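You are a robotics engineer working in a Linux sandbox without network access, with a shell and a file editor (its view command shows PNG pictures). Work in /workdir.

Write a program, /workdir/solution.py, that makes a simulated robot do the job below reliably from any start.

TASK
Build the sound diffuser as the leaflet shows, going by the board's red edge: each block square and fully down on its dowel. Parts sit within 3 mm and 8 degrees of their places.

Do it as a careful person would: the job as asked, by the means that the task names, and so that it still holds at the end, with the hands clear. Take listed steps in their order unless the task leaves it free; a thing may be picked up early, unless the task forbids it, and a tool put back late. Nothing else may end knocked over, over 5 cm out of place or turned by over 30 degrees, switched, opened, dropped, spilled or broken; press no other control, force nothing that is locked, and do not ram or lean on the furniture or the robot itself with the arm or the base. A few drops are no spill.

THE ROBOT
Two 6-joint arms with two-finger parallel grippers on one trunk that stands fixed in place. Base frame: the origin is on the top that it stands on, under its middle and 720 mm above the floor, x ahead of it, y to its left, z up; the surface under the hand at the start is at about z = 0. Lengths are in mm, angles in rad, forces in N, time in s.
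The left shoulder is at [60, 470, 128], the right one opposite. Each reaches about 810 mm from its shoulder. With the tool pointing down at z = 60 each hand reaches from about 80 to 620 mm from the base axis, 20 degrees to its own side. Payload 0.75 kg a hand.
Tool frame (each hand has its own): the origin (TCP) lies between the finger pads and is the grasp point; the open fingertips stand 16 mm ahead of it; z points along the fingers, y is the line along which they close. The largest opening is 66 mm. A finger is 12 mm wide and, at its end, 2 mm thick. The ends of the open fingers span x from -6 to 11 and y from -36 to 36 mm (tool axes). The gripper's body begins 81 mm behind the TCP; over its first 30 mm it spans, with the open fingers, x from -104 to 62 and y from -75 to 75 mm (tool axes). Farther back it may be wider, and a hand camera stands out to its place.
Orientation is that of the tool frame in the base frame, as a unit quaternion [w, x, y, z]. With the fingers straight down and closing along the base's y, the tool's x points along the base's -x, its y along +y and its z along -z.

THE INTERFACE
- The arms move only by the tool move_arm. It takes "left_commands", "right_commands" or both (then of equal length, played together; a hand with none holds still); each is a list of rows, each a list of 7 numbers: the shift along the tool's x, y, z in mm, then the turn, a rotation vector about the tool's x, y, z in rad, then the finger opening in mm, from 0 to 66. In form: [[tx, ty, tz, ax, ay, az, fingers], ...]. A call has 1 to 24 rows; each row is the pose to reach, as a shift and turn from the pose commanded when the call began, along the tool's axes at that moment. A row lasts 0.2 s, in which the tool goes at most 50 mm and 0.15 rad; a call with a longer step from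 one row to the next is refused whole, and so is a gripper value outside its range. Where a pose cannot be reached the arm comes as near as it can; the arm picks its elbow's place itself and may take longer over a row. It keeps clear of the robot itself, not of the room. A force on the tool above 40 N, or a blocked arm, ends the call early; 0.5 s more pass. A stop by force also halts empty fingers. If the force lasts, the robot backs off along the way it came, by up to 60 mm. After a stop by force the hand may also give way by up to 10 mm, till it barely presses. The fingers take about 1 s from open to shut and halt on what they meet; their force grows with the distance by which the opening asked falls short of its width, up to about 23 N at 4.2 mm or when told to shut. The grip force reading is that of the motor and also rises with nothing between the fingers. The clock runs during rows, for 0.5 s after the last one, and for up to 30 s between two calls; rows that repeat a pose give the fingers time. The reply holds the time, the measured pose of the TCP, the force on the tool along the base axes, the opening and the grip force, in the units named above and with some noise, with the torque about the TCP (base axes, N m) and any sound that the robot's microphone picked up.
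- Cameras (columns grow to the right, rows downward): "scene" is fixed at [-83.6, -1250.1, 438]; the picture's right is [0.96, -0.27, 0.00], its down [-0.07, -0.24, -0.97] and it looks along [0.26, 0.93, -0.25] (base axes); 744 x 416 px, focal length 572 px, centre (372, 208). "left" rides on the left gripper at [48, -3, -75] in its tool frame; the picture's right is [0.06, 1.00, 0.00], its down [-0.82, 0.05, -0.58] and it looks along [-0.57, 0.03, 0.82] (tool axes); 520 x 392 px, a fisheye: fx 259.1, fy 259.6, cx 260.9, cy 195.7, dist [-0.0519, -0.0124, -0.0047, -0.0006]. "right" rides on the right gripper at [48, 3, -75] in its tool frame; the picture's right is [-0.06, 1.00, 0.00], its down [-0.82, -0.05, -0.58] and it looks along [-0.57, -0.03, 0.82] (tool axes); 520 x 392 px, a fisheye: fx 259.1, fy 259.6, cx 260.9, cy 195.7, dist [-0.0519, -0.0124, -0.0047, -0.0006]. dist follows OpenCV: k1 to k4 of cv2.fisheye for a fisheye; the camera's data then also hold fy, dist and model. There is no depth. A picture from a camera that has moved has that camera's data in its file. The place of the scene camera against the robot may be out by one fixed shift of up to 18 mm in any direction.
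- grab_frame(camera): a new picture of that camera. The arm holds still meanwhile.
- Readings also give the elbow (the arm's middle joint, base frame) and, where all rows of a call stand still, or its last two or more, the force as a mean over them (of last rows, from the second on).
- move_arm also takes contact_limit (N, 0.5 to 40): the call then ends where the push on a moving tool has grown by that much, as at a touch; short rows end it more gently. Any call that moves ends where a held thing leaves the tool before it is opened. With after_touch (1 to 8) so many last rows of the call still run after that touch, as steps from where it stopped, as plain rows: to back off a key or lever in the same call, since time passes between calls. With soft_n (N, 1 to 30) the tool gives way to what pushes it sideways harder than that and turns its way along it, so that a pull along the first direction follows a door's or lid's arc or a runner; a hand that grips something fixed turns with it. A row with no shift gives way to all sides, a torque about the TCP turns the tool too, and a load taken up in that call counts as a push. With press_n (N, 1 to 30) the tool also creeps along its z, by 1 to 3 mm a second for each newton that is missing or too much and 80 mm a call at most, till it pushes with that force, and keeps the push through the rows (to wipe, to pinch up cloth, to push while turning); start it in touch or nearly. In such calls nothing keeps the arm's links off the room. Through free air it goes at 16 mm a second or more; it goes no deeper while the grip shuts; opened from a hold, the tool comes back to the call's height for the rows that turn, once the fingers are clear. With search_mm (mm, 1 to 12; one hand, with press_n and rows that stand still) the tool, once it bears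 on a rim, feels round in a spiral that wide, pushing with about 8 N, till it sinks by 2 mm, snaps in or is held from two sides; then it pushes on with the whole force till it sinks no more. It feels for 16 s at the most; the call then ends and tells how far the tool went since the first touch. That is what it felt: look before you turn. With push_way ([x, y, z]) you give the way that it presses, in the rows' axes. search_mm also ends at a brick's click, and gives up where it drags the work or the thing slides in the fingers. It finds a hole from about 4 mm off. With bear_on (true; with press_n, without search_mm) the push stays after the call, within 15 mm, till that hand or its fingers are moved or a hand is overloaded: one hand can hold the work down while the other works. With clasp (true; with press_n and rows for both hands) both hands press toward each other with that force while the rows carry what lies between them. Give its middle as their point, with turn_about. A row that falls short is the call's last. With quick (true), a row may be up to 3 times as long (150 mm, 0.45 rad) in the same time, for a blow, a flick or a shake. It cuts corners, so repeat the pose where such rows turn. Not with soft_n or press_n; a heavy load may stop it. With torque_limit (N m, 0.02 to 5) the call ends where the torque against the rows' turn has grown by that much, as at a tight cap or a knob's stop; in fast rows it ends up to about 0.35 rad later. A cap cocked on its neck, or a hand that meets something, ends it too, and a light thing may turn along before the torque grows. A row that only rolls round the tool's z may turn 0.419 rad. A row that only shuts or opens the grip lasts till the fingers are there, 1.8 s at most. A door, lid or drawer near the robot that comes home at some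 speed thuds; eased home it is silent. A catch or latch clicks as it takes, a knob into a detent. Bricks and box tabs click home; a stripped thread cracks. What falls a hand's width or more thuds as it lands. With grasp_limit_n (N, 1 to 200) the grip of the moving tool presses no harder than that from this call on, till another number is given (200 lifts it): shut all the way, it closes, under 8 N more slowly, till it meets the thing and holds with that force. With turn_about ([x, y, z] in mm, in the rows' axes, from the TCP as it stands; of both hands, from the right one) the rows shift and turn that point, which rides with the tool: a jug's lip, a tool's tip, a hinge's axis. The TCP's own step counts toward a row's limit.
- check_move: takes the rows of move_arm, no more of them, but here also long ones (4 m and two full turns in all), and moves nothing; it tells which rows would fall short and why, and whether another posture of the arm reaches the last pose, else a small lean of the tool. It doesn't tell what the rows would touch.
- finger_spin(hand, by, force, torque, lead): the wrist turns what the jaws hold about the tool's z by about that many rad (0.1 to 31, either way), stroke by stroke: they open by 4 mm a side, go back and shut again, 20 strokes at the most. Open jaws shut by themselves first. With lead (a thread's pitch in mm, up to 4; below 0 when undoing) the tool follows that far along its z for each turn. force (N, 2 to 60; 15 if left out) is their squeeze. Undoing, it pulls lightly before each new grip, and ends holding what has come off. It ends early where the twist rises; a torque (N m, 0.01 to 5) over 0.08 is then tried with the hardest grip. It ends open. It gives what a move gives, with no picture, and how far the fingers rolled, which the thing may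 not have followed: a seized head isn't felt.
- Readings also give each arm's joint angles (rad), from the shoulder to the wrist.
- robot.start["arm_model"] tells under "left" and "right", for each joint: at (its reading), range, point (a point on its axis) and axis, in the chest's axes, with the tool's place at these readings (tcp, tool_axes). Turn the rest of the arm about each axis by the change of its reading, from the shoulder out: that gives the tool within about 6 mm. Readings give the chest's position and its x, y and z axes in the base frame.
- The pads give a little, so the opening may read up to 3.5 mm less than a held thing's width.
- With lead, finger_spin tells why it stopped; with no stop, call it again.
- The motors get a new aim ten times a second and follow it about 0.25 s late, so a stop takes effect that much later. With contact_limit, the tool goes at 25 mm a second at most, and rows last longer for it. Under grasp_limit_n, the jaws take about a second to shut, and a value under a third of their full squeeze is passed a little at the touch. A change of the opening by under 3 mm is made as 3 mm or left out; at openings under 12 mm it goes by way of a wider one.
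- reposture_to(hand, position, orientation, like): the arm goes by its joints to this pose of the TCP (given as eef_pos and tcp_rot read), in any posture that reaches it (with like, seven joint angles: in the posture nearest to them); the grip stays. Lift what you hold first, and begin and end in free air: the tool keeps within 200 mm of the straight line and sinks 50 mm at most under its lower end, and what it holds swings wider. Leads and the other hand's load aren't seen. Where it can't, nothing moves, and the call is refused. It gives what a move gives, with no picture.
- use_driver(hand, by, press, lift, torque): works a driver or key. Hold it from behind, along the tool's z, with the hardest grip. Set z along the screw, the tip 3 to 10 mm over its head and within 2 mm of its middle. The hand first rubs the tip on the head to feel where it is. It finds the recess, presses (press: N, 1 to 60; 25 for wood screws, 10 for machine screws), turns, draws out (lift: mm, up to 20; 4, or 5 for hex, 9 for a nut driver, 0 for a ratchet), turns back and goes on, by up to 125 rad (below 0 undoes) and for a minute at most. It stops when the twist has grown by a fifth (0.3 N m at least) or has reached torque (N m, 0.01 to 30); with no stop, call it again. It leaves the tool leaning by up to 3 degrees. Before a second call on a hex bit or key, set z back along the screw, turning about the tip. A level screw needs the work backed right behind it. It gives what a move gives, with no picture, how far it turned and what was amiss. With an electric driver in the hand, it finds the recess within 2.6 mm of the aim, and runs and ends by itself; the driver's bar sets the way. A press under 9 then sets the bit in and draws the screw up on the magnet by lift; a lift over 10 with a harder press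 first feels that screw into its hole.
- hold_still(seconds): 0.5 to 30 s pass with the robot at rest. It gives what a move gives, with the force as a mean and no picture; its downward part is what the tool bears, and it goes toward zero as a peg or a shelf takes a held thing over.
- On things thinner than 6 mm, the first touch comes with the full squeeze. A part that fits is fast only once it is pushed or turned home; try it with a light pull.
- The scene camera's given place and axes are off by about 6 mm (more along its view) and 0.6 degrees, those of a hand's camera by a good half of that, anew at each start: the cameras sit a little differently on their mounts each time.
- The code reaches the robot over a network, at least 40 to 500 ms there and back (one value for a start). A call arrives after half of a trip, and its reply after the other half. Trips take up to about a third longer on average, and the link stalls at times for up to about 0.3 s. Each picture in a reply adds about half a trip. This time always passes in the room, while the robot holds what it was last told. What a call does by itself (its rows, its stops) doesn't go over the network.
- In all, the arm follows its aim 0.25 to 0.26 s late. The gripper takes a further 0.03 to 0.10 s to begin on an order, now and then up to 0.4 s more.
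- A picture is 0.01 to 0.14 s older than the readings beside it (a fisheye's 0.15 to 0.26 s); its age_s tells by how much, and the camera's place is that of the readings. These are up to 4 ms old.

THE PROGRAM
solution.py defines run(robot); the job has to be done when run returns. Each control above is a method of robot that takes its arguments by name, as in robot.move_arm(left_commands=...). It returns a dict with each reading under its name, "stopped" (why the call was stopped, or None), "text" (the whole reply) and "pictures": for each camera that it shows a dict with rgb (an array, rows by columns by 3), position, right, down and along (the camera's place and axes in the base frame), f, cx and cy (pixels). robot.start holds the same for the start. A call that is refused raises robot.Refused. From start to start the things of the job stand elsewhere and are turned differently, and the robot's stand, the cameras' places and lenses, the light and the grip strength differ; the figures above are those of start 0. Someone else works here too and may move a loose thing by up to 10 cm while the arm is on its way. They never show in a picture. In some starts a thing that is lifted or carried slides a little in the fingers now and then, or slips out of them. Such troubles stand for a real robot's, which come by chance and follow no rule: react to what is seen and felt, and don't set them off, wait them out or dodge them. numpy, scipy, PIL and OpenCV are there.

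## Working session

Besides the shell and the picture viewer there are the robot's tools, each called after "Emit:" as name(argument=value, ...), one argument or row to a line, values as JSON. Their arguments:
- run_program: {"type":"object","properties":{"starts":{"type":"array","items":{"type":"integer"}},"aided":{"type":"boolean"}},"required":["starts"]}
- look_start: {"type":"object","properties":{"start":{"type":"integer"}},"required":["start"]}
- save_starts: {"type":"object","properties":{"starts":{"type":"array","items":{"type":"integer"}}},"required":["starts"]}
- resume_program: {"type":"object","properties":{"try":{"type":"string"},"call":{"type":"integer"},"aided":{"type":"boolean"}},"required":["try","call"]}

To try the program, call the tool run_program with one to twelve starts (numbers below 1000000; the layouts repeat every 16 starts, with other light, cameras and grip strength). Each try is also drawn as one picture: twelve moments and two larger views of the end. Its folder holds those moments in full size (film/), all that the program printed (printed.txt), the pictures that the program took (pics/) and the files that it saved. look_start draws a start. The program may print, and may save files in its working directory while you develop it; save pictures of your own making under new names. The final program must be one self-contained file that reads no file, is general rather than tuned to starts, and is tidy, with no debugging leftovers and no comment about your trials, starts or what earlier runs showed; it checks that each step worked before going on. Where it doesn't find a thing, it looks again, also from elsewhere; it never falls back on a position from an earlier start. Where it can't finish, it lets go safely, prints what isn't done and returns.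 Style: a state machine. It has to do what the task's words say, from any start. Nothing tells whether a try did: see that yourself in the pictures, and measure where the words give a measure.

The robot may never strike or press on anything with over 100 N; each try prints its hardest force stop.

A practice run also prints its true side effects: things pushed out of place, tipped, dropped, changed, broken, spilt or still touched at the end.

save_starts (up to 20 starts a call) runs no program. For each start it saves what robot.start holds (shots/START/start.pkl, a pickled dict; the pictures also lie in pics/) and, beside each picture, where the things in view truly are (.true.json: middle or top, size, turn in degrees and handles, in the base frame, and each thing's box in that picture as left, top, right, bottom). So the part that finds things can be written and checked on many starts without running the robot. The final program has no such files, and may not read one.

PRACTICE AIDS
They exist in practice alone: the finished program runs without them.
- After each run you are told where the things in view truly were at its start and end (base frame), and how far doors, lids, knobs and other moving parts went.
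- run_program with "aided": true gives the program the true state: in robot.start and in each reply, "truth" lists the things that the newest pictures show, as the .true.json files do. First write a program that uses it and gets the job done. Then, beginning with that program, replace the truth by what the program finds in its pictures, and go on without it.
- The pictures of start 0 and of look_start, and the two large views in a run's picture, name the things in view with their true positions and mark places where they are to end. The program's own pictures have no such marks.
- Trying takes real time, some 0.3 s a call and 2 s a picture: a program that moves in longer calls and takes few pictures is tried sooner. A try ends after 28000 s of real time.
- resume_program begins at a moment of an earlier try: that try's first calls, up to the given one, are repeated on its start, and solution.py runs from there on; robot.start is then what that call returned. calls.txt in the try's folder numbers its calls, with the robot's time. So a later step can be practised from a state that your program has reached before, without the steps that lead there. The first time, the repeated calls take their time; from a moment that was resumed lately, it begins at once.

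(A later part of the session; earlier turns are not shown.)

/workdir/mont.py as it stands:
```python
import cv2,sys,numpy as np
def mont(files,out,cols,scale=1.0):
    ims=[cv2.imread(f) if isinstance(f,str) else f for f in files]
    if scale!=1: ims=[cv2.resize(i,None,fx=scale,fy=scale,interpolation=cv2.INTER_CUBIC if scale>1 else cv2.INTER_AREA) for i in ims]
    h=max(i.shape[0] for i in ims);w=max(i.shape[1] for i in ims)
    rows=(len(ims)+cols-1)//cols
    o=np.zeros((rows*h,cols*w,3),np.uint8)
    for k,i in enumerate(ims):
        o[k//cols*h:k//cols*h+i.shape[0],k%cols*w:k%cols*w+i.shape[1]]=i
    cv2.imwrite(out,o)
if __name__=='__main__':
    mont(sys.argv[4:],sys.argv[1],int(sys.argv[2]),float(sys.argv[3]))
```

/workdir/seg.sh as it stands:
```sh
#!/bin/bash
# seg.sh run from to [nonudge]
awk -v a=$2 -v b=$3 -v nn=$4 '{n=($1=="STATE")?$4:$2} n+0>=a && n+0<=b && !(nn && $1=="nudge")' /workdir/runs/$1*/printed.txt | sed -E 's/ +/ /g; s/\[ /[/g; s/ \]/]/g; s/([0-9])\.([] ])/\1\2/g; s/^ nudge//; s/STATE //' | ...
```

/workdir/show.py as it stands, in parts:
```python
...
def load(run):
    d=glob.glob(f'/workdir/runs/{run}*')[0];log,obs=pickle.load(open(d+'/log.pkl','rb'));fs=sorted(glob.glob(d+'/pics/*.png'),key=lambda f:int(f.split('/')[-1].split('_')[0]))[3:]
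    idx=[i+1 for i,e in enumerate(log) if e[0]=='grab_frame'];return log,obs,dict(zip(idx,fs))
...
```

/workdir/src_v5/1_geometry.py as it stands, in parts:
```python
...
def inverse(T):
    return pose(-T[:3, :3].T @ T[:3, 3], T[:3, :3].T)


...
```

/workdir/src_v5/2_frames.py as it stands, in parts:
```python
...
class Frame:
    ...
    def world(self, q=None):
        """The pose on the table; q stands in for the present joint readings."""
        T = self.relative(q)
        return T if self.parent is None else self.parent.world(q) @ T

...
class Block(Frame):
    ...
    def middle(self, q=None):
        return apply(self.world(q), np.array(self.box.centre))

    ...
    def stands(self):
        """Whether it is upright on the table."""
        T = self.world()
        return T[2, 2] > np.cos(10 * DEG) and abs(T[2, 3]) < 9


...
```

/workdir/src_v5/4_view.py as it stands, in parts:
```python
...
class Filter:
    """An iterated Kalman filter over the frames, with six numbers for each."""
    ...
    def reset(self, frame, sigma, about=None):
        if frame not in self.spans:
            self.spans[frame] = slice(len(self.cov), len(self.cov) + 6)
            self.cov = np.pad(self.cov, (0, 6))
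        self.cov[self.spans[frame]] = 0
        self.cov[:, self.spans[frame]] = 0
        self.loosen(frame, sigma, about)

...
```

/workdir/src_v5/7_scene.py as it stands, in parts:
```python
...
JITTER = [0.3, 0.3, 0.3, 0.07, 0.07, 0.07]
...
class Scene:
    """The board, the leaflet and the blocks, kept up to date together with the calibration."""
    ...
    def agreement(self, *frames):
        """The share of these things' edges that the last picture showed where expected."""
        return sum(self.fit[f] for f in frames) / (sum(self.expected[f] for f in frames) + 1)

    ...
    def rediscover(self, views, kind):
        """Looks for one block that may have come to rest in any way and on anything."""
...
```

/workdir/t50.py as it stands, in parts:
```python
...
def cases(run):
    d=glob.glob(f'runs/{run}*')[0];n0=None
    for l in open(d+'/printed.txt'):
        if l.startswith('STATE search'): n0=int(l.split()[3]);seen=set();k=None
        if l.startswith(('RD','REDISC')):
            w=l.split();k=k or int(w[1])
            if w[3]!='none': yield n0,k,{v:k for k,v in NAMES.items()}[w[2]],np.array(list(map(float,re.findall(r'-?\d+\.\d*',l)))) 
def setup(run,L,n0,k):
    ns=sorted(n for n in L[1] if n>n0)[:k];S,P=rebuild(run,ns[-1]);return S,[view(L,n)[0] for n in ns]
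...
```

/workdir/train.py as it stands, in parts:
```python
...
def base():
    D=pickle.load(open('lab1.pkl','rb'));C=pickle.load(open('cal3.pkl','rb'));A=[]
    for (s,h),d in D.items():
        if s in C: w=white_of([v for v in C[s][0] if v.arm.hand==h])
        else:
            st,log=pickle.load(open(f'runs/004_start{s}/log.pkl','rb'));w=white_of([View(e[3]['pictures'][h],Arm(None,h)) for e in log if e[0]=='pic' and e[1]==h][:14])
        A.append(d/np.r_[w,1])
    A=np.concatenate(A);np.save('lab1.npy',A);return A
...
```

```bash
cd /workdir && cat > t51.py <<'E'
from t50 import *
import lab
def scene_for(run,L,n0,k,truth):
    S,V=setup(run,L,n0,k);S.blocks=[b for b in S.blocks if b.cell or (b.stands() and np.linalg.norm(b.middle()-truth[:3])>15)]
    S.filter=Filter()
    for v in V:
        a=v.arm;a.base.local=v.T@inverse(a.camera.world(v.q))@a.base.local;S.filter.reset(a.joints,[.03]*6);S.filter.reset(a.tool,JITTER)
    for b in S.blocks: S.filter.reset(b,[1,1,0,0,0,1])
    return S,V
if __name__=='__main__':
  su=lab.sureness
  def s(v,b,o):
    r=su(v,b,o);print('  sure %.2f'%r,b.middle(),b.local[:3,2]);return r
  hr=Scene.has_room_for
  def h(S,b):
    r=hr(S,b);print('  room',r,S.fit[b],S.expected[b],b.middle(),b.local[:3,2],'all %.2f'%S.agreement(*S.expected));return r
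  lab.sureness=s;Scene.has_room_for=h
  run=sys.argv[1];L=load(run)
  for n0,k,kind,truth in cases(run):
    if n0==int(sys.argv[2]):
        S,V=scene_for(run,L,n0,k,truth);n=len(S.blocks);S.rediscover(V,kind);print(truth,len(S.blocks)-n,S.blocks[-1].middle(),S.blocks[-1].local[:3,2])
E
python t51.py 027_start50 136 | head -20;python t51.py 027_start60 128 | head -12; ./seg.sh 027_start60 125 182 1 | cut -c1-130
```

```text
  sure 0.83 [  42.78 -229.1    15.76] [ 0.07 -0.09  0.99]
  sure 0.83 [  42.94 -229.14   16.36] [ 0.04 -0.05  1.  ]
  sure 0.78 [  42.3  -228.96   16.92] [ 0.91  0.24 -0.33]
  sure 0.86 [  42.68 -229.07   16.52] [-0.39  0.92 -0.  ]
  sure 0.86 [  42.81 -229.73   17.8 ] [-0.36  0.93 -0.  ]
  sure 0.86 [  42.95 -229.61   17.5 ] [-0.37  0.93 -0.  ]
  room True 52 115 [  44.15 -231.5    21.18] [-0.37  0.92 -0.12] all 0.79
  room True 51 113 [  44.02 -231.56   20.63] [-0.38  0.92 -0.11] all 0.80
  room True 52 115 [  44.16 -231.46   20.73] [-0.38  0.92 -0.11] all 0.79
  sure 0.83 [  42.99 -229.21   16.43] [ 0.03 -0.04  1.  ]
  sure 0.84 [  42.75 -228.85   15.71] [ 0.04 -0.06  1.  ]
  sure 0.79 [  43.07 -228.96   16.21] [ 0.87  0.39 -0.29]
  sure 0.86 [  42.66 -229.66   17.38] [-0.36  0.93 -0.  ]
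  sure 0.86 [  42.59 -229.37   17.53] [-0.39  0.92  0.01]
  sure 0.86 [  42.62 -229.63   17.21] [-0.36  0.93 -0.  ]
  room True 53 113 [  43.68 -231.7    21.31] [-0.36  0.92 -0.12] all 0.80
  room True 50 111 [  43.66 -231.72   21.31] [-0.36  0.92 -0.12] all 0.80
  room True 59 121 [  43.8  -231.63   21.42] [-0.38  0.92 -0.12] all 0.80
  sure 0.16 [-35.13 126.79  68.2 ] [-0.17  0.34  0.92]
  sure 0.16 [-36.2  131.36  70.33] [-0.2   0.32  0.93]
  sure 0.72 [231.95 267.56  13.75] [-0.24 -0.03  0.97]
  sure 0.72 [232.17 266.76  14.66] [-0.21 -0.01  0.98]
  sure 0.73 [230.09 266.22  14.72] [ 1.   -0.03  0.01]
  sure 0.76 [233.08 268.78  13.4 ] [ 0.16  0.99 -0.02]
  sure 0.76 [233.26 268.72  12.09] [ 0.13  0.99 -0.02]
  sure 0.73 [230.3  266.05  16.  ] [-1.    0.03 -0.  ]
  room False 55 90 [232.63 269.04  11.4 ] [ 0.11  0.99 -0.02] all 0.88
  room False 54 89 [232.61 269.05  11.38] [ 0.11  0.99 -0.02] all 0.87
  room True 59 94 [229.14 265.24  19.98] [ 0.98 -0.09 -0.15] all 0.87
  sure 0.17 [350.81 520.95 133.37] [-0.17 -0.41  0.9 ]
  sure 0.22 [355.92 526.88 127.39] [-0.21 -0.28  0.94]
  sure 0.18 [231.12 422.33 217.32] [0.8  0.56 0.21]
choose call 125 t 246.6 
approach call 125 t 246.6 left yellow at [214.3 266.9 19] -> [99.4 -29.4 19] cost 7.9 tilt 100 depth 17
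 obs 128 all 0.79 board 0.45 block 0.36/63 at [212.7 267.5 19] bd [351 -2.2 0.1]
choose call 128 t 263.1 
search call 128 t 263.1 
choose call 149 t 312.6 
approach call 149 t 312.6 left yellow at [244.1 264 19] -> [130 100 0] cost 5.7 tilt 55 depth 9
 obs 152 all 0.87 board 0.78 block 0.60/42 at [242.9 265.1 19] bd [351.1 -2.3 0.1]
 obs 154 all 0.84 board 0.83 block 0.59/60 at [242.6 266.1 19] bd [351.1 -2.3 0.2]
grasp call 154 t 330.0 
lift call 157 t 336.0 
 obs 159 all 0.89 board 0.81 block 0.70/60 inhand [7.1 2.3 -7.3 0.2 0.9 0.4] err [112.9 160.6 61.4 -124.5 6.4 122.9] bd [351.1 -2.
carry call 159 t 337.9 
align call 162 t 352.9 
 obs 163 all 0.85 board 0.61 block 0.86/58 inhand [7 2.5 -7.7 0.2 -0 0.4] err [1.3 1.5 26.9 0.2 -1.3 0] bd [351.1 -2.3 0.2]
lower call 164 t 354.6 
release call 167 t 358.6 
choose call 169 t 362.2 
approach call 169 t 362.2 left yellow at [132.6 96.8 0] -> (1, 0) cost 2.8 tilt 0 depth 6
 obs 172 all 0.81 board 0.81 block 0.49/71 at [143.8 90 0] bd [350.8 -2.1 0.2]
choose call 172 t 370.2 
search call 172 t 370.2 
choose call 178 t 381.6 
approach call 178 t 381.6 left yellow at [160.8 94 19] -> [110 -80 0] cost 5.8 tilt -35 depth 8
 obs 181 all 0.85 board 0.76 block 0.87/62 at [160.9 94.5 19] bd [350.8 -2.1 0.2]
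```

```bash
cd /workdir && ls && wc -l src/* && cat build.sh && cat src/5_arm.py
```

```text
bo.py
body.py
build.sh
cal1.pkl
cal2.pkl
cal3.pkl
chk.py
collect.py
dev_board.py
dev_drop.py
dev_drop2.py
dev_tail.py
ed.py
exp_head.py
geo.py
kin.py
lab.py
lab1.npy
lab1.pkl
lab2.npy
lab3.npy
leaf.pkl
leaf2.pkl
mont.py
multi.py
odd.py
pics
replay.py
runs
scat.py
seg.sh
shots
show.py
solution.py
src
src_v1
src_v2
src_v3
src_v4
src_v5
start0
stats.py
summ.py
sysid.py
t1.py
t10.py
t11.py
t12.py
t13.py
t14.py
t15.py
t16.py
t17.py
t18.py
t19.py
t2.py
t20.py
t21.py
t22.py
t23.py
t24.py
t25.py
t26.py
t27.py
t28.py
t29.py
t3.py
t30.py
t31.py
t32.py
t33.py
t34.py
t35.py
t36.py
t37.py
t38.py
t39.py
t4.py
t40.py
t41.py
t42.py
t43.py
t44.py
t45.py
t46.py
t47.py
t48.py
t49.py
t5.py
t50.py
t51.py
t6.py
t7.py
t8.py
t9.py
train.py
v
vis.py
  113 src/1_geometry.py
  156 src/2_frames.py
   16 src/3_palette.py
  283 src/4_view.py
  195 src/5_arm.py
  209 src/6_finding.py
  265 src/7_scene.py
  236 src/8_planning.py
  372 src/9_states.py
 1845 total
#!/bin/bash
cd /workdir; cat src/[1-9]*.py > solution.py
if [ "$1" != final ]; then echo "STATE_NAMES='survey read_leaflet search choose approach grasp slide lift carry align lower back_off release verify lost recover inspect follow_board set_aside withdraw'.split()" >> solution.py; cat dev_tail.py $1 >> solution.py; fi
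python -c "import solution"


# ---------------------------------------------------------------- the arms

SAG = np.array([0, 4.5, 3.4, 13, 15, 0]) * 1e-5  # per mm of the hand's lever on each joint
PLAY = np.array([3.8, 12.5, 8, 1.5, 1.5, 4]) * 1e-3  # how far each joint trails its aim
ROW_SHIFT, ROW_TURN = 42, 0.12
WRIST_REACH = 592
FOOT_RADIUS, FOOT_TOP = 117, 85  # the space round an arm's foot that its hand may not enter
TRUNK_RADIUS = 75  # the space round the trunk that the middle of a forearm may not enter
LEFT_LIMIT = 588  # a wall may stand right beside the left arm's foot
SHUT, OPEN, WIDE_OPEN = 0, 56, 66


class Blocked(Exception):
    """A move was stopped or fell short."""


def sag(q):
    T, points, axes = forward(q)
    return SAG * (np.cross(points[3] + 80 * T[:3, 2] - points, [0, 0, -1]) * axes).sum(1)


def follow(q, pull):
    """Where sticky joints come to rest when they are pulled toward these angles."""
    return np.clip(q, pull - PLAY, pull + PLAY)


def difference(now, goal):
    """The shift and turn, along the table's axes, from one pose to the other."""
    return np.r_[goal[:3, 3] - now[:3, 3], rot_vector(goal[:3, :3] @ now[:3, :3].T)]


class Arm:
    """One arm: its calibration, and moves that allow for its soft and sticky joints."""

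    def __init__(self, robot, hand):
        self.robot, self.hand = robot, hand
        self.side = 1 if hand == "left" else -1
        self.shoulder = pose((60, 470 * self.side, 128))
        self.mount = pose((47.9, -2.88 * self.side, -74.9), rot_z(-0.06 * self.side)
                          @ rot_y(-np.arctan2(0.575, 0.8182)) @ rot_z(np.pi / 2))
        self.base = Frame(self.shoulder)
        self.joints = Joints(self.base)
        self.tool = Frame(pose(), self.joints)
        self.camera = Frame(self.mount, self.tool)
        self.white = np.ones(3)
        self.width = self.opening = WIDE_OPEN
        self.aim, self.bias = np.zeros(6), np.zeros(6)
        self.force = np.zeros(3)

    def outlook(self, x, y, z, heading, tilt):
        """A tool pose from figures (mm and degrees) that are mirrored for the right arm."""
        return tool_pose((x, y * self.side, z), -heading * self.side * DEG, tilt * DEG)

    def picture(self):
        view = View(self.robot.grab_frame(camera=self.hand)["pictures"][self.hand], self)
        self.joints.read = view.q
        return view

    def note(self, reply):
        R = Rotation.from_quat(np.roll(reply[f"{self.hand}_tcp_rot"], -1)).as_matrix()
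        self.joints.read = backward(inverse(self.shoulder) @ pose(reply[f"{self.hand}_eef_pos"], R))
        self.width = reply[f"{self.hand}_grip_width"]
        self.force = np.array(reply[f"{self.hand}_contact_force"])
        if reply.get("stopped") or any("out of reach" in key for key in reply):
            self.aim = self.joints.read - sag(self.joints.read)
            raise Blocked(reply.get("stopped") or "out of reach")

    def solve(self, T):
        """The joint readings at which the tool truly has this pose."""
        return (backward(inverse(self.base.local) @ T @ inverse(self.tool.local))
                - self.joints.local)

    def elbow_room(self, q):
        """How far the back of the upper arm is from the limit on the left."""
        corner = rot_z(q[0]) @ rot_y(q[1]) @ [-10, 50, 320]
        return LEFT_LIMIT - self.shoulder[1, 3] - corner[1]

    def trunk_room(self, q):
        """How far the forearm is from the space round the robot's trunk."""
        elbow, wrist = apply(self.shoulder, forward(q)[1][2:4])[:, :2]
        return np.hypot(*np.linspace(elbow, wrist, 12).T).min() - TRUNK_RADIUS

    def foot_room(self, T, points):
        """How far these points of the tool are from the space round the arm's foot."""
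        x, y, z = apply(forward(self.solve(T))[0], points).T
        return np.maximum(np.hypot(x, y) - FOOT_RADIUS, z + self.shoulder[2, 3] - FOOT_TOP).min()

    def leaned_into_reach(self, T):
        """The pose leaning outward if too far, inward if too near, and less if the wrist can't."""
        out = T[:3, 3] - self.base.local[:3, 3]
        for _ in range(100):
            q = self.solve(T)
            if np.linalg.norm(out - HAND_LENGTH * T[:3, 2]) > WRIST_REACH:
                axis = np.cross(out, [0, 0, 1])
            elif self.elbow_room(q) < 0:
                axis = np.cross(-out, [0, 0, 1])
            elif abs(q[3]) > JOINT_HIGH[3] or q[4] < JOINT_LOW[4] or self.trunk_room(q) < 0:
                axis = np.cross(-T[:3, 2], [0, 0, 1])
            else:
                break
            T = pose(T[:3, 3], rot(axis / (np.linalg.norm(axis) + 1e-9) * 0.5 * DEG) @ T[:3, :3])
        return T

    def reposture(self, T):
        """Goes to the pose by the joints; this also settles what the arm is aiming at."""
        aim = self.solve(self.leaned_into_reach(T))
        T = self.shoulder @ forward(aim)[0]
        signs = [-self.side, 1, 1, -self.side, 1, -self.side]
        reply = self.robot.reposture_to(
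            hand=self.hand, position=T[:3, 3].tolist(), like=np.insert(aim * signs, 2, 0).tolist(),
            orientation=np.roll(Rotation.from_matrix(T[:3, :3]).as_quat(), 1).tolist())
        self.aim = aim
        self.note(reply)

    def send(self, aims):
        """Plays these joint aims, one to a row or more, and learns from where the joints end."""
        path, expected = [], self.joints.read
        for last, aim in zip([self.aim, *aims], aims):
            step = np.linalg.norm(difference(forward(last)[0], forward(aim)[0]).reshape(2, 3), axis=1)
            path.extend(np.linspace(last, aim, 2 + int(max(step / (48, 0.14))))[1:])
            expected = follow(expected, aim + sag(aim) + self.bias)
        for first in range(0, len(path), 24):
            part, origin = path[first:first + 24], inverse(forward(self.aim)[0])
            rows = [[*difference(pose(), origin @ forward(aim)[0]).tolist(), self.opening]
                    for aim in part]
            reply = self.robot.move_arm(**{f"{self.hand}_commands": rows})
            self.aim = part[-1]
            self.note(reply)
        self.bias = np.clip(self.bias + 0.5 * (self.joints.read - expected), -0.012, 0.012)

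    def set_fingers(self, opening):
        rows = 2 + int(abs(opening - self.width) / 14)
        self.opening = opening
        self.send([self.aim] * rows)

    def line(self, start, end, shares):
        """Poses along a straight line; the wrist turns the way that its joints allow."""
        first, last = (self.solve(self.leaned_into_reach(T)) for T in (start, end))
        small = np.linalg.norm(difference(start, end)[:2]) < 30 and abs(last[5] - first[5]) < 1
        return [self.leaned_into_reach(pose(
            start[:3, 3] + share * (end - start)[:3, 3],
            rot(share * difference(start, end)[3:]) @ start[:3, :3] if small
            else self.tool.world(first + share * (last - first))[:3, :3])) for share in shares]

    def travel(self, *stations, pace=1.0):
        """Moves the tool straight from pose to pose, easing in and out at each."""
        start, mark, aims = self.tool.world(), self.joints.read, []
        way = np.clip((self.aim + sag(mark) + self.bias - mark) / PLAY, -1, 1)
        for end in stations:
            rough = self.line(start, end, np.linspace(0, 1, 9))
            steps = np.array([difference(*pair).reshape(2, 3) for pair in zip(rough, rough[1:])])
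            rows = (np.linalg.norm(steps, axis=2) / (ROW_SHIFT, ROW_TURN)).max(1).sum() / pace
            ramp = [0.15, 0.45]
            strides = np.r_[ramp, np.ones(max(0, int(np.ceil(rows - 1.3)))), ramp[::-1], 0.06]
            for T in self.line(start, end, np.cumsum(strides) / strides.sum()):
                q = self.solve(T)
                way, mark = np.where(np.abs(q - mark) > 0.002, (np.sign(q - mark), q), (way, mark))
                aims.append(q - sag(q) - self.bias + PLAY * way)
            start = end
        self.send(aims)

    def jacobian(self, frame):
        """How each joint shifts and turns a frame that rides on the tool."""
        return adjoint(pose(-frame.world()[:3, 3])) @ self.joints.twists(None)

    def nudge(self, frame, goal, square=True):
        """A short move that takes a frame riding on the tool to the goal, allowing for play.

        The arm makes small turns coarsely, so it squares the frame only where that is well off.
        """
        q, wanted = self.joints.read, difference(frame.world(), goal)
        turn = wanted[3:] * (square and np.linalg.norm(wanted[3:]) > 1.2 * DEG)
        to_joints, effect = np.linalg.inv(self.jacobian(self.tool)), self.jacobian(frame)[:3]
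        pull = self.aim + sag(q) + self.bias + to_joints[:, 3:] @ turn
        shift = plain = wanted[:3] + np.cross(turn, difference(frame.world(), self.tool.world())[:3])
        for stride in (1.2, 0.4, 0.1):
            tries = shift + grid(range(-7, 8), range(-7, 8), range(-20, 21)) * stride
            miss = (follow(q, pull + tries @ to_joints[:, :3].T) - q) @ effect.T - wanted[:3]
            shift = tries[(miss ** 2 @ [4, 4, 1] + 0.01 * ((tries - plain) ** 2).sum(1)).argmin()]
        T, axes = forward(self.aim)[0], self.base.local[:3, :3]
        rows = 2 + int(np.linalg.norm(shift) / 5)
        shares = (1 - np.cos(np.linspace(0, np.pi, rows + 1)[1:])) / 2
        self.send([backward(pose(T[:3, 3] + share * shift @ axes, rot(share * turn @ axes) @ T[:3, :3]))
                   for share in shares])

    def steer(self, frame, goal, within, height_within=2.0):
        """Nudges till the frame, which rides on the tool, is at the goal."""
        for _ in range(6):
            off = difference(frame.world(), goal)
            if (np.hypot(*off[:2]) < within and abs(off[2]) < height_within
                    and np.linalg.norm(off[3:]) < 2 * DEG):
                break
            self.nudge(frame, goal)
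```

```bash
cd /workdir && cat src/7_scene.py src/9_states.py
```

```text
# ---------------------------------------------------------------- what is where

ROOM = Frame(pose())
FIXTURES = [Box(GREY, ROOM, (350, 0, -50), (900, 900, 50)),  # the table
            Box(GREY, ROOM, (770, 0, 300), (50, 900, 300)),  # the wall behind it
            Box(GREY, ROOM, (0, 0, 300), (32, 32, 300))]  # the robot's trunk
WIDE, NORMAL, NARROW = (16, 12, 8, 5, 3, 2), (8, 5, 3, 2, 2), (4, 2, 2)
JITTER = [0.3, 0.3, 0.3, 0.07, 0.07, 0.07]
JUST_FOUND = [5, 5, 0, 0, 0, 8]
SEATED = [2.8, 2.5, 4, 6]  # the limits for what Scene.seating gives
STANDING = [rot_z(yaw * DEG) for yaw in (0, 45)]
LYING = [rot_z(yaw * DEG) @ rot_y(np.pi / 2) for yaw in range(0, 360, 45)]


class Scene:
    """The board, the leaflet and the blocks, kept up to date together with the calibration."""

    def __init__(self, arms):
        self.arms, self.filter = arms, Filter()
        self.board, self.leaflet = Board(pose()), None
        self.cells, self.plan, self.blocks = CELLS, {}, []
        self.fit, self.expected = Counter(), Counter()
        self.last_seen = []
        self.doubt_calibration()
        self.doubt_board()

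    def doubt_board(self):
        self.filter.reset(self.board, [50, 50, 0, 0, 0, 20])

    def doubt_calibration(self):
        for arm in self.arms:
            self.filter.reset(arm.base, [5, 5, 2, 0.4, 0.4, 1.2])
            self.filter.reset(arm.joints, [0, 0.5, 0.5, 4, 1.5, 4])
            self.filter.reset(arm.tool, JITTER)
            self.filter.reset(arm.camera, [3, 3, 6, 0.4, 0.4, 0.4])

    def placed(self):
        return {block.cell: block for block in self.blocks if block.cell}

    def loose(self):
        return [block for block in self.blocks if block.parent is None]

    def strays(self):
        return [block for block in self.loose() if not block.stands()]

    def open_cells(self):
        return [cell for cell in self.cells if cell not in self.placed()]

    def missing(self):
        """How many blocks of each kind are yet to be found; any number till the plan is read."""
        wanted = self.plan.values() or [*HEIGHTS] * len(CELLS)
        return Counter(wanted) - Counter(block.kind for block in self.blocks)

    def boxes(self, without=None):
        return (self.board.boxes(self.open_cells()) + ([self.leaflet.box()] if self.leaflet else [])
                + [block.box for block in self.blocks if block is not without])

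    def obstacles(self, without=None):
        return Solids(self.boxes(without) + FIXTURES)

    def observe(self, view, reaches=NORMAL):
        """Refines the calibration and all that the picture shows."""
        view.arm.tool.local = pose()
        self.filter.reset(view.arm.tool, JITTER)
        self.filter.loosen(view.arm.joints, [0.02, 0.02, 0.02, 0.05, 0.05, 0.05])
        for block in self.loose():
            self.filter.loosen(block, [0.3, 0.3, 0, 0, 0, 0.5], about=pose(block.middle()))
        for block in self.placed().values():
            self.filter.loosen(block, [0, 0, 0, 0, 0, 0.5])
        self.fit, self.expected = self.filter.update(view, self.boxes(), reaches)

    def agreement(self, *frames):
        """The share of these things' edges that the last picture showed where expected."""
        return sum(self.fit[f] for f in frames) / (sum(self.expected[f] for f in frames) + 1)

    def contradicted(self, *frames):
        """Whether enough of these things should have shown, and too little did."""
        return sum(self.expected[f] for f in frames) > 12 and self.agreement(*frames) < 0.4

    def diffuser(self):
        return [self.board, *self.placed().values()]

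    def put(self, block, parent, local, sigma, about=None):
        """Notes that the block now rides on this parent: a tool, the board, or None."""
        if block not in self.blocks:
            self.blocks.append(block)
        block.parent, block.local, block.cell = parent, local, None
        self.filter.reset(block, sigma, about)

    def forget(self, block):
        self.last_seen.append(block.world()[:3, 3])
        self.blocks.remove(block)
        self.filter.remove(block)

    def review(self, views, *rounds):
        """Observes the views together, in rounds that each start from the same doubt."""
        saved = self.filter.save()
        for reaches in rounds:
            self.filter.restore(saved, keep_poses=True)
            fit, expected = Counter(), Counter()
            for view in views:
                self.observe(view, reaches)
                fit, expected = fit + self.fit, expected + self.expected
            self.fit, self.expected = fit, expected
        self.replace_views(views)

    @staticmethod
    def replace_views(views):
        for view in views:
            view.arm.tool.local = pose()
            view.place()

    def sight_board(self, views):
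        """The board's pose as one arm's views give it, or None; roughly calibrates that arm."""
        for first in views:
            first.place()
            place = find_board(first)
            if place is not None:
                saved, self.board.local = self.filter.save(), place
                self.doubt_board()
                self.review([first, *views], WIDE, WIDE)
                found = self.agreement(*self.diffuser()) > 0.5
                self.filter.restore(saved, keep_poses=found)
                if found:
                    return self.board.local
        return None

    def calibrate(self, views, sightings):
        """Brings the two arms to agree on the board, given where each of them saw it."""
        first, second = sightings.values()
        half = difference(first, second) / 2
        self.board.local = pose(first[:3, 3] + half[:3], rot(half[3:]) @ first[:3, :3])
        self.doubt_board()
        for arm, place in sightings.items():
            arm.base.local = self.board.local @ inverse(place) @ arm.base.local
        self.review(views, WIDE, NORMAL)
        self.cells = find_dowels(views, self.board)

    def has_room_for(self, block):
        return self.obstacles(without=block).gaps(block.middle()[None]).min() > 12

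    def discover(self, views):
        """Looks for standing blocks that the plan needs and that aren't known."""
        for kind in sorted(self.missing(), reverse=True):
            height = HEIGHTS[kind]
            for _, spot in likely_spots(views, kind, self.blocks, height, height / 2)[:10]:
                if not self.missing()[kind]:
                    break
                fits = fitted_blocks(views, kind, spot, self.blocks, STANDING, (4, 4, 0, 0, 0, 15))
                if fits and self.has_room_for(fits[0]):
                    self.put(fits[0], None, fits[0].local, JUST_FOUND)

    def rediscover(self, views, kind):
        """Looks for one block that may have come to rest in any way and on anything."""
        spots = [spot for level in range(19, 150, 25)
                 for spot in likely_spots(views, kind, self.blocks, 30, level)]
        before, found = self.filter.save(), []
        for _, spot in sorted(spots, reverse=True)[:4]:
            for block in fitted_blocks(views, kind, spot, self.blocks, STANDING + LYING[:4],
                                       (4, 4, 6, 0, 0, 15), (3, 3, 3, 12, 12, 8))[:3]:
                self.put(block, None, block.local, [4, 4, 4, 8, 8, 8], about=pose(block.middle()))
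                self.review(best_views(views, block), NORMAL, NORMAL)
                if self.has_room_for(block):
                    found.append((self.fit[block] / (self.expected[block] + 15), block))
                self.blocks.remove(block)
                self.filter.restore(before)
                self.replace_views(views)
            share, block = max(found, key=lambda choice: choice[0], default=(0, None))
            if share > 0.7:
                break
        if found and share > 0.5:
            self.leave(block, block.local)
            if any(shows_hole(view, block) for view in views):
                self.turn_over(block)

    def leave(self, block, T):
        """Notes that the block is loose, at about this pose."""
        self.put(block, None, T, [3, 3, 2, 3, 3, 4])
        up = np.round(T[2, :3])
        middle = np.array([*block.middle()[:2], np.abs(up) @ block.box.half])
        if np.abs(T[2, :3]).max() > np.cos(10 * DEG) and abs(block.middle() - middle)[2] < 9:
            flat = rot(np.cross(T[:3, :3] @ up, [0, 0, 1])) @ T[:3, :3]
            self.put(block, None, block.centred(middle, flat), [3, 3, 0, 0, 0, 4], about=pose(middle))

    def turn_over(self, block):
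        """Notes that the block's hole is at its other end."""
        self.leave(block, block.centred(block.middle(), block.local[:3, :3] @ rot_y(np.pi)))

    def take_stock(self, views):
        """Finds the blocks in rounds, as each round's blocks improve the calibration."""
        for _ in range(4):
            known = len(self.blocks)
            self.discover(views)
            self.doubt_calibration()
            for block in self.blocks:
                self.filter.reset(block, JUST_FOUND)
            self.review(views, WIDE, NORMAL)
            if len(self.blocks) == known:
                break

    def drop_vanished(self, view):
        """Forgets the loose blocks that should be in the picture and aren't; True if any."""
        gone = []
        for block in self.loose():
            area, on, _ = coverage(view, block, self.blocks)
            if area > 600 and on < 0.45 and self.agreement(block) < 0.4:
                gone.append(block)
        for block in gone:
            self.forget(block)
        return bool(gone)

    def take(self, block, arm, hold):
        """Notes that the fingers have shut on the block, which centres it and may square it."""
        off = difference(pose(), inverse(arm.tool.world()) @ block.world() @ hold)
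        if arm.width < SIDE + 2:
            hold = pose(R=rot_z(-skew(hold[:3, 1]))) @ hold
        local = pose(off[:3] * [1, 0, 1], rot_y(off[4])) @ inverse(hold)
        self.put(block, arm.tool, local, [1.5, 0.6, 1.5, 0.5, 2, 0.5], about=arm.tool.world())

    def observe_holding(self, view, block):
        """Like observe, allowing for the block to have slid between the fingers."""
        tool, before, fits = view.arm.tool.world(), self.filter.save(), []
        for slide, reaches in ((0.3, NORMAL), (3, WIDE + NARROW), (4, WIDE + NARROW)):
            self.filter.restore(before)
            view.place()
            if len(fits) == 2:
                match_silhouette([view], block, self.blocks, (2, 0, 3, 0, 4, 0), about=tool)
            self.filter.loosen(block, slide * np.array([1, 0.1, 1, 0.1, 1.3, 0.1]), about=tool)
            self.observe(view, reaches)
            fits.append((self.agreement(block) - 0.03 * slide, self.filter.save(),
                         self.fit, self.expected))
            if self.agreement(block) > 0.75:
                break
        _, best, self.fit, self.expected = max(fits, key=lambda fit: fit[0])
        self.filter.restore(best)

    def seating(self, block, cell):
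        """How far a block on the board is off its seat: aside, up, leaning and turned."""
        off = inverse(Board.seat(cell)) @ block.local
        return np.array([np.hypot(*off[:2, 3]), off[2, 3], np.arccos(min(off[2, 2], 1)) / DEG,
                         abs(skew(off[:3, 0])) / DEG])

    def judge(self, block, cell):
        """Notes, by what was last seen, whether a block on the board is down on this dowel."""
        if self.contradicted(block):
            self.forget(block)
        elif (self.seating(block, cell) > SEATED).any():
            self.leave(block, block.world())
        else:
            local = Board.seat(cell) @ pose(R=rot_z(skew(block.local[:3, 0])))
            self.put(block, self.board, local, [0.3, 0.3, 0.2, 0.15, 0.15, 1.5])
            block.cell = cell

    def audit(self, views):
        """Judges all the placed blocks anew; False if the board is not where it should be."""
        for block in self.placed().values():
            self.filter.loosen(block, [0, 0, 2, 0, 0, 2])
        self.review(views, NORMAL)
        if self.contradicted(*self.diffuser()):
            return False
        for cell, block in self.placed().items():
            self.judge(block, cell)
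        return True


# ---------------------------------------------------------------- the state machine

# Where the left hand looks from: x, y, z, heading and tilt. The right hand mirrors them.
MIDDLE_OUTLOOKS = [(300, 70, 235, 70, 10), (320, 50, 205, 90, 5), (270, 40, 200, 25, 0),
                   (250, 130, 170, 50, 20), (320, 90, 200, -5, 35), (330, 0, 200, 0, 45),
                   (380, 160, 175, 125, 20)]
SIDE_OUTLOOKS = [(430, 270, 230, 0, 0), (490, 350, 220, 10, 10), (380, 400, 230, 90, 0),
                 (250, 320, 230, 0, 0), (140, 200, 230, 90, 0), (170, 80, 215, 80, 5)]
PARKED = (290, 330, 230, 30, 0)
HOVER = 5  # how far over a dowel or a neighbour's top a block is lined up
DOWEL_GATE = 12.5  # the height at which a block that misses its dowel comes to rest
PROBES = [(0, 0), (0, 0), (0, 0), (-1.3, 0), (0, 1.3), (0, -1.3), (1.3, 0)]  # the aim of each try


class GiveUp(Exception):
    """A step has failed too often."""


class Builder:
    """Each state is a method that does one step, checks it and returns the next state."""

    def __init__(self, robot):
        self.robot = robot
        self.arms = [Arm(robot, "left"), Arm(robot, "right")]
        self.scene = Scene(self.arms)
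        self.planner = Planner(self.scene, self.arms)
        self.arm, self.move, self.block = self.arms[0], None, None
        self.views = []
        self.gates, self.misses = [], 0  # the heights at which the held block may yet catch
        self.tries = Counter()
        self.board_lost = self.given_up = False

    def run(self):
        state = self.survey
        while state:
            try:
                state = state()
            except (Blocked, self.robot.Refused):
                state = self.withdraw if state == self.withdraw else self.recover
            except GiveUp as reason:
                print(f"Giving up: {reason}.")
                state = self.report if state == self.withdraw else self.give_up

    # ------------------------------------------------------------ shared steps

    def attempt(self, trouble, limit, subject=None):
        self.tries[trouble, subject] += 1
        if self.tries[trouble, subject] > limit:
            raise GiveUp(trouble)
        return self.tries[trouble, subject] - 1

    def held(self):
        return self.block if self.block and self.block.parent is self.arm.tool else None

    def still_holding(self):
        return SIDE - 4.5 < self.arm.width < opening_for(self.move.hold) - 10

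    def go(self, T):
        self.arm.travel(*self.planner.route(self.arm, T, self.held()))

    def use(self, arm):
        """Makes this the working arm; the other one waits at its own side."""
        if arm is not self.arm:
            self.go(self.arm.outlook(*PARKED))
            self.arm = arm

    def look(self, reaches=NORMAL):
        view = self.arm.picture()
        self.scene.observe(view, reaches)
        return view

    def tour(self, arm, outlooks):
        """The views from those of these tool poses where the hand has room."""
        self.use(arm)
        views, obstacles = [], self.scene.obstacles()
        for T in outlooks:
            if obstacles.gaps(apply(arm.leaned_into_reach(T), HANDS[OPEN])).min() > 20:
                self.go(T)
                views.append(arm.picture())
        return views

    def circuit(self, place, height):
        """An arm and its poses for looking at a place from several sides."""
        arm = self.arm if self.arm.side * place[1] > -20 else self.arms[int(place[1] < 0)]
        x, y, _ = place - arm.shoulder[:3, 3]
        headings = np.arctan2(y, x) + np.array([110, 35, -35, -110]) * DEG
        return arm, [tool_pose((*place[:2], height) - 50 * rot_z(heading)[:, 0], heading, 12 * DEG)
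                     for heading in headings]

    def search_tours(self):
        """Arms and poses to look from: round the places where blocks were, then all over."""
        for place in self.scene.last_seen[-2:]:
            yield self.circuit(place, 215)
        for turn in (0, 25):
            for arm in sorted(self.arms, key=lambda arm: arm is not self.arm):
                for outlooks in (SIDE_OUTLOOKS, MIDDLE_OUTLOOKS):
                    yield arm, [arm.outlook(x, y, max(z, 215), heading - turn, tilt)
                                for x, y, z, heading, tilt in outlooks]

    def height(self):
        return -difference(self.block.world(), self.move.goal.world())[2]

    def target(self, height):
        """Where the held block should be at this height: a little clear of the neighbours."""
        ways = [(0, 0)] + [way for way, other in neighbours(self.scene, self.move.cell)
                           if DOWEL_GATE + 10 < height < other.height + 20]
        aside = PROBES[self.misses] - 1.5 * np.sign(np.max(ways, 0) + np.min(ways, 0))
        return pose(self.scene.board.world()[:3, :3] @ [*aside, height]) @ self.move.goal.world()

    def sink(self, height):
        """Lowers the held block to this height; False if it rests on something above that."""
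        for _ in range(2):
            goal = self.target(height)
            if self.height() < DOWEL_GATE - 2:
                goal[:2, 3] = self.block.world()[:2, 3]
            self.arm.nudge(self.block, goal, square=False)
            if self.height() < height + 2:
                return True
        return False

    def hold_serves(self):
        """False if the block has slid so far that the hand cannot bring it to its goal."""
        slide = np.abs(difference(pose(), self.block.local @ self.move.hold)) / Frame.UNITS
        return slide.max() < 6 or np.isfinite(self.planner.awkwardness(
            self.arm, raised(self.move.goal.world(), 4), inverse(self.block.local),
            self.scene.obstacles(without=self.block)))

    # ------------------------------------------------------------ finding things

    def survey(self):
        turn = 25 * self.attempt("the board is not found", 3)
        for arm in self.arms:
            arm.reposture(arm.outlook(*PARKED))
        tours = {}
        for self.arm in self.arms:
            tours[self.arm] = views = []
            for x, y, z, heading, tilt in [*MIDDLE_OUTLOOKS, *SIDE_OUTLOOKS, PARKED]:
                self.arm.travel(self.arm.outlook(x, y + turn, z, heading - turn, tilt))
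                views.append(self.arm.picture())
            self.arm.white = white_of(views)
            for view in views:
                view.develop(self.arm.white)
        middle = len(MIDDLE_OUTLOOKS)
        sightings = {arm: self.scene.sight_board(views[:middle]) for arm, views in tours.items()}
        if any(place is None for place in sightings.values()):
            return self.survey
        self.views = [view for pair in zip(*tours.values()) for view in pair]
        self.scene.calibrate(self.views[:2 * middle], sightings)
        return self.read_leaflet

    def read_leaflet(self):
        scene, views = self.scene, self.views[:2 * len(MIDDLE_OUTLOOKS)]
        scene.leaflet = find_leaflet(views, scene.blocks)
        scene.take_stock(self.views)
        for aside in (0, 70, -70, 140, -140, 210, -210):
            x, y = scene.leaflet.world()[:2, 3] if scene.leaflet else (450, 0)
            self.use(self.arms[int(y + aside < 0)])
            heading = -np.arctan2(aside, 250) if scene.leaflet else 0
            self.go(tool_pose((x - 120, y + aside, 175), heading, 35 * DEG))
            views.append(self.look())
            scene.leaflet = find_leaflet(views, scene.blocks)
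            if scene.leaflet:
                scene.plan = read_plan(views, scene.leaflet, scene.cells, scene.blocks)
            if scene.plan:
                return self.choose
        raise GiveUp("the leaflet cannot be read")

    def search(self):
        self.attempt("the blocks are not where they are seen", 20)
        scene, views = self.scene, []
        for arm, outlooks in self.search_tours():
            for view in self.tour(arm, outlooks):
                scene.observe(view)
                scene.drop_vanished(view)
                views.append(view)
            for kind in scene.missing().elements():
                scene.rediscover(views, kind)
            if not scene.missing():
                scene.last_seen.clear()
            if not scene.missing() or scene.strays():
                return self.choose
        raise GiveUp("a block is not found")

    def follow_board(self):
        self.attempt("the board is not where it is seen", 5)
        arm, outlooks = self.circuit(self.scene.board.local[:3, 3], 215)
        views = self.tour(arm, outlooks + [arm.outlook(*MIDDLE_OUTLOOKS[2])])
        if self.scene.sight_board(views) is None:
            return self.follow_board
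        self.scene.doubt_board()
        self.board_lost = not self.scene.audit(views)
        return self.choose

    # ------------------------------------------------------------ moving one block

    def choose(self):
        if self.given_up:
            return self.withdraw
        if self.board_lost:
            return self.follow_board
        if not self.scene.open_cells():
            return self.inspect
        if self.scene.missing() and not self.scene.strays():
            return self.search
        self.move = self.planner.next_move()
        if self.move is None:
            raise GiveUp("the next block cannot be brought to its place")
        self.block = self.move.block
        self.attempt("a block does not get to its place", 10, self.block)
        return self.approach

    def approach(self):
        scene, block = self.scene, self.block
        self.use(self.move.arm)
        self.arm.opening = opening_for(self.move.hold)
        for move, rise in ((self.go, 78), (self.arm.travel, 38)):
            move(raised(block.world() @ self.move.hold, rise))
            scene.filter.loosen(block, [2, 2, 0, 0, 0, 3], about=pose(block.middle()))
            view = self.look(WIDE)
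            if scene.agreement(block) < 0.55:
                scene.forget(block)
            elif shows_hole(view, block):
                scene.turn_over(block)
                return self.choose
            if scene.drop_vanished(view) or block not in scene.blocks:
                return self.choose
        return self.grasp

    def grasp(self):
        arm, T = self.arm, self.block.world() @ self.move.hold
        arm.travel(raised(T, 3), pace=0.4)
        arm.steer(arm.tool, T, within=1.5, height_within=1.5)
        arm.set_fingers(SHUT)
        if not self.still_holding():
            arm.set_fingers(opening_for(self.move.hold))
            return self.recover
        self.scene.take(self.block, arm, self.move.hold)
        return self.slide if self.move.slides else self.lift

    def slide(self):
        self.arm.travel(raised(self.move.goal.world(), 1) @ inverse(self.block.local), pace=0.2)
        return self.release

    def lift(self):
        self.arm.travel(raised(self.arm.tool.world(), 30), pace=0.5)
        if not self.still_holding():
            return self.lost
        self.scene.observe_holding(self.arm.picture(), self.block)
        return self.carry if self.hold_serves() else self.set_aside

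    def carry(self):
        tops = {other.height for _, other in neighbours(self.scene, self.move.cell)}
        self.gates, self.misses = sorted(tops | {DOWEL_GATE}, reverse=True), 0
        self.go(self.target(self.gates[0] + 16) @ inverse(self.block.local))
        return self.align

    def align(self):
        if not self.still_holding():
            return self.lost
        self.scene.observe_holding(self.arm.picture(), self.block)
        if self.move.cell and self.scene.contradicted(*self.scene.diffuser()):
            self.board_lost = True
            return self.set_aside
        if not self.hold_serves():
            return self.set_aside
        self.arm.steer(self.block, self.target(self.gates[0] + HOVER), within=0.9)
        return self.lower

    def lower(self):
        first, last = self.gates[0] - 4, self.gates[1] + HOVER + 3 if self.gates[1:] else -0.5
        for height in np.linspace(first, last, 2 + int((first - last) / 10)):
            if not self.sink(height):
                return self.release if self.height() < DOWEL_GATE / 2 else self.back_off
        self.gates, self.misses = self.gates[1:], 0
        return self.align if self.gates else self.release

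    def back_off(self):
        self.arm.steer(self.block, self.target(self.gates[0] + HOVER + 7), within=3, height_within=3)
        self.scene.filter.loosen(self.scene.board, [1, 1, 0, 0, 0, 0.4])
        if self.misses == len(PROBES) - 1:
            self.planner.stops.append(self.arm.tool.world())
            self.board_lost = True
            return self.set_aside
        self.misses += 1
        return self.align

    def release(self):
        scene, arm, block = self.scene, self.arm, self.block
        place = block.world()
        arm.set_fingers(opening_for(self.move.hold))
        if self.move.cell:
            scene.put(block, scene.board, self.move.goal.local, [1, 1, 4, 2, 2, 4])
            scene.filter.loosen(scene.board, [0.5, 0.5, 0, 0, 0, 0.2])
        else:
            scene.leave(block, place)
        arm.travel(raised(arm.tool.world(), 50), pace=0.5)
        return self.verify if self.move.cell else self.choose

    def verify(self):
        self.look(NARROW)
        self.scene.judge(self.block, self.move.cell)
        return self.choose

    # ------------------------------------------------------------ mishaps and the end

    def set_aside(self):
        self.attempt("the blocks keep having to be put down", 10, self.given_up)
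        move = self.planner.put_down(self.block, self.arm)
        if move is None:
            raise GiveUp("there is no place to put a block down")
        self.move = move
        return self.carry

    def lost(self):
        self.scene.forget(self.block)
        self.block = None
        self.arm.travel(raised(self.arm.tool.world(), 40))
        self.arm.set_fingers(OPEN)
        return self.choose

    def recover(self):
        self.attempt("the arm keeps being stopped", 15)
        arm = self.arm
        self.planner.stops.append(arm.tool.world())
        rise = np.clip(200 - arm.tool.world()[2, 3], 10, 60)
        arm.travel(raised(arm.tool.world(), rise), pace=0.5)
        arm.reposture(arm.tool.world())
        if self.held() and not self.still_holding():
            return self.lost
        if self.held():
            self.planner.stops.append(self.move.goal.world() @ self.move.hold)
            again = self.attempt("a place is not reached", 2, self.move.goal)
            return self.set_aside if again or self.move.slides else self.carry
        if self.block and self.block.parent is self.scene.board and not self.block.cell:
            return self.verify
        return self.choose if self.scene.plan else self.survey

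    def inspect(self):
        self.attempt("the finished diffuser does not look right", 4)
        views = self.tour(*self.circuit(self.scene.board.local[:3, 3], 200))
        self.board_lost = not self.scene.audit(views)
        return self.choose if self.board_lost or self.scene.open_cells() else self.withdraw

    def give_up(self):
        again, self.given_up = self.given_up, True
        return self.set_aside if self.held() and not again else self.withdraw

    def withdraw(self):
        self.attempt("the hand cannot be drawn clear", 4)
        arm, block = self.arm, self.held()
        if block:
            obstacles, drop = self.scene.obstacles(without=block), 0
            while obstacles.gaps(apply(raised(block.world(), -drop), block.points)).min() > 2:
                drop += 1
            self.scene.leave(block, raised(block.world(), -drop))
            arm.travel(raised(arm.tool.world(), -drop), pace=0.3)
        arm.set_fingers(WIDE_OPEN if block else max(OPEN, arm.opening))
        self.go(arm.outlook(*PARKED))
        return self.report

    def report(self):
        if not self.scene.plan:
            print("Not done: no block is set.")
        for cell in self.scene.plan.keys() - self.scene.placed().keys():
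            print(f"Not done: the {NAMES[self.scene.plan[cell]]} block in row {cell[0] + 1} from "
                  f"the red edge, column {cell[1] + 1} from the left.")


def run(robot):
    Builder(robot).run()
```

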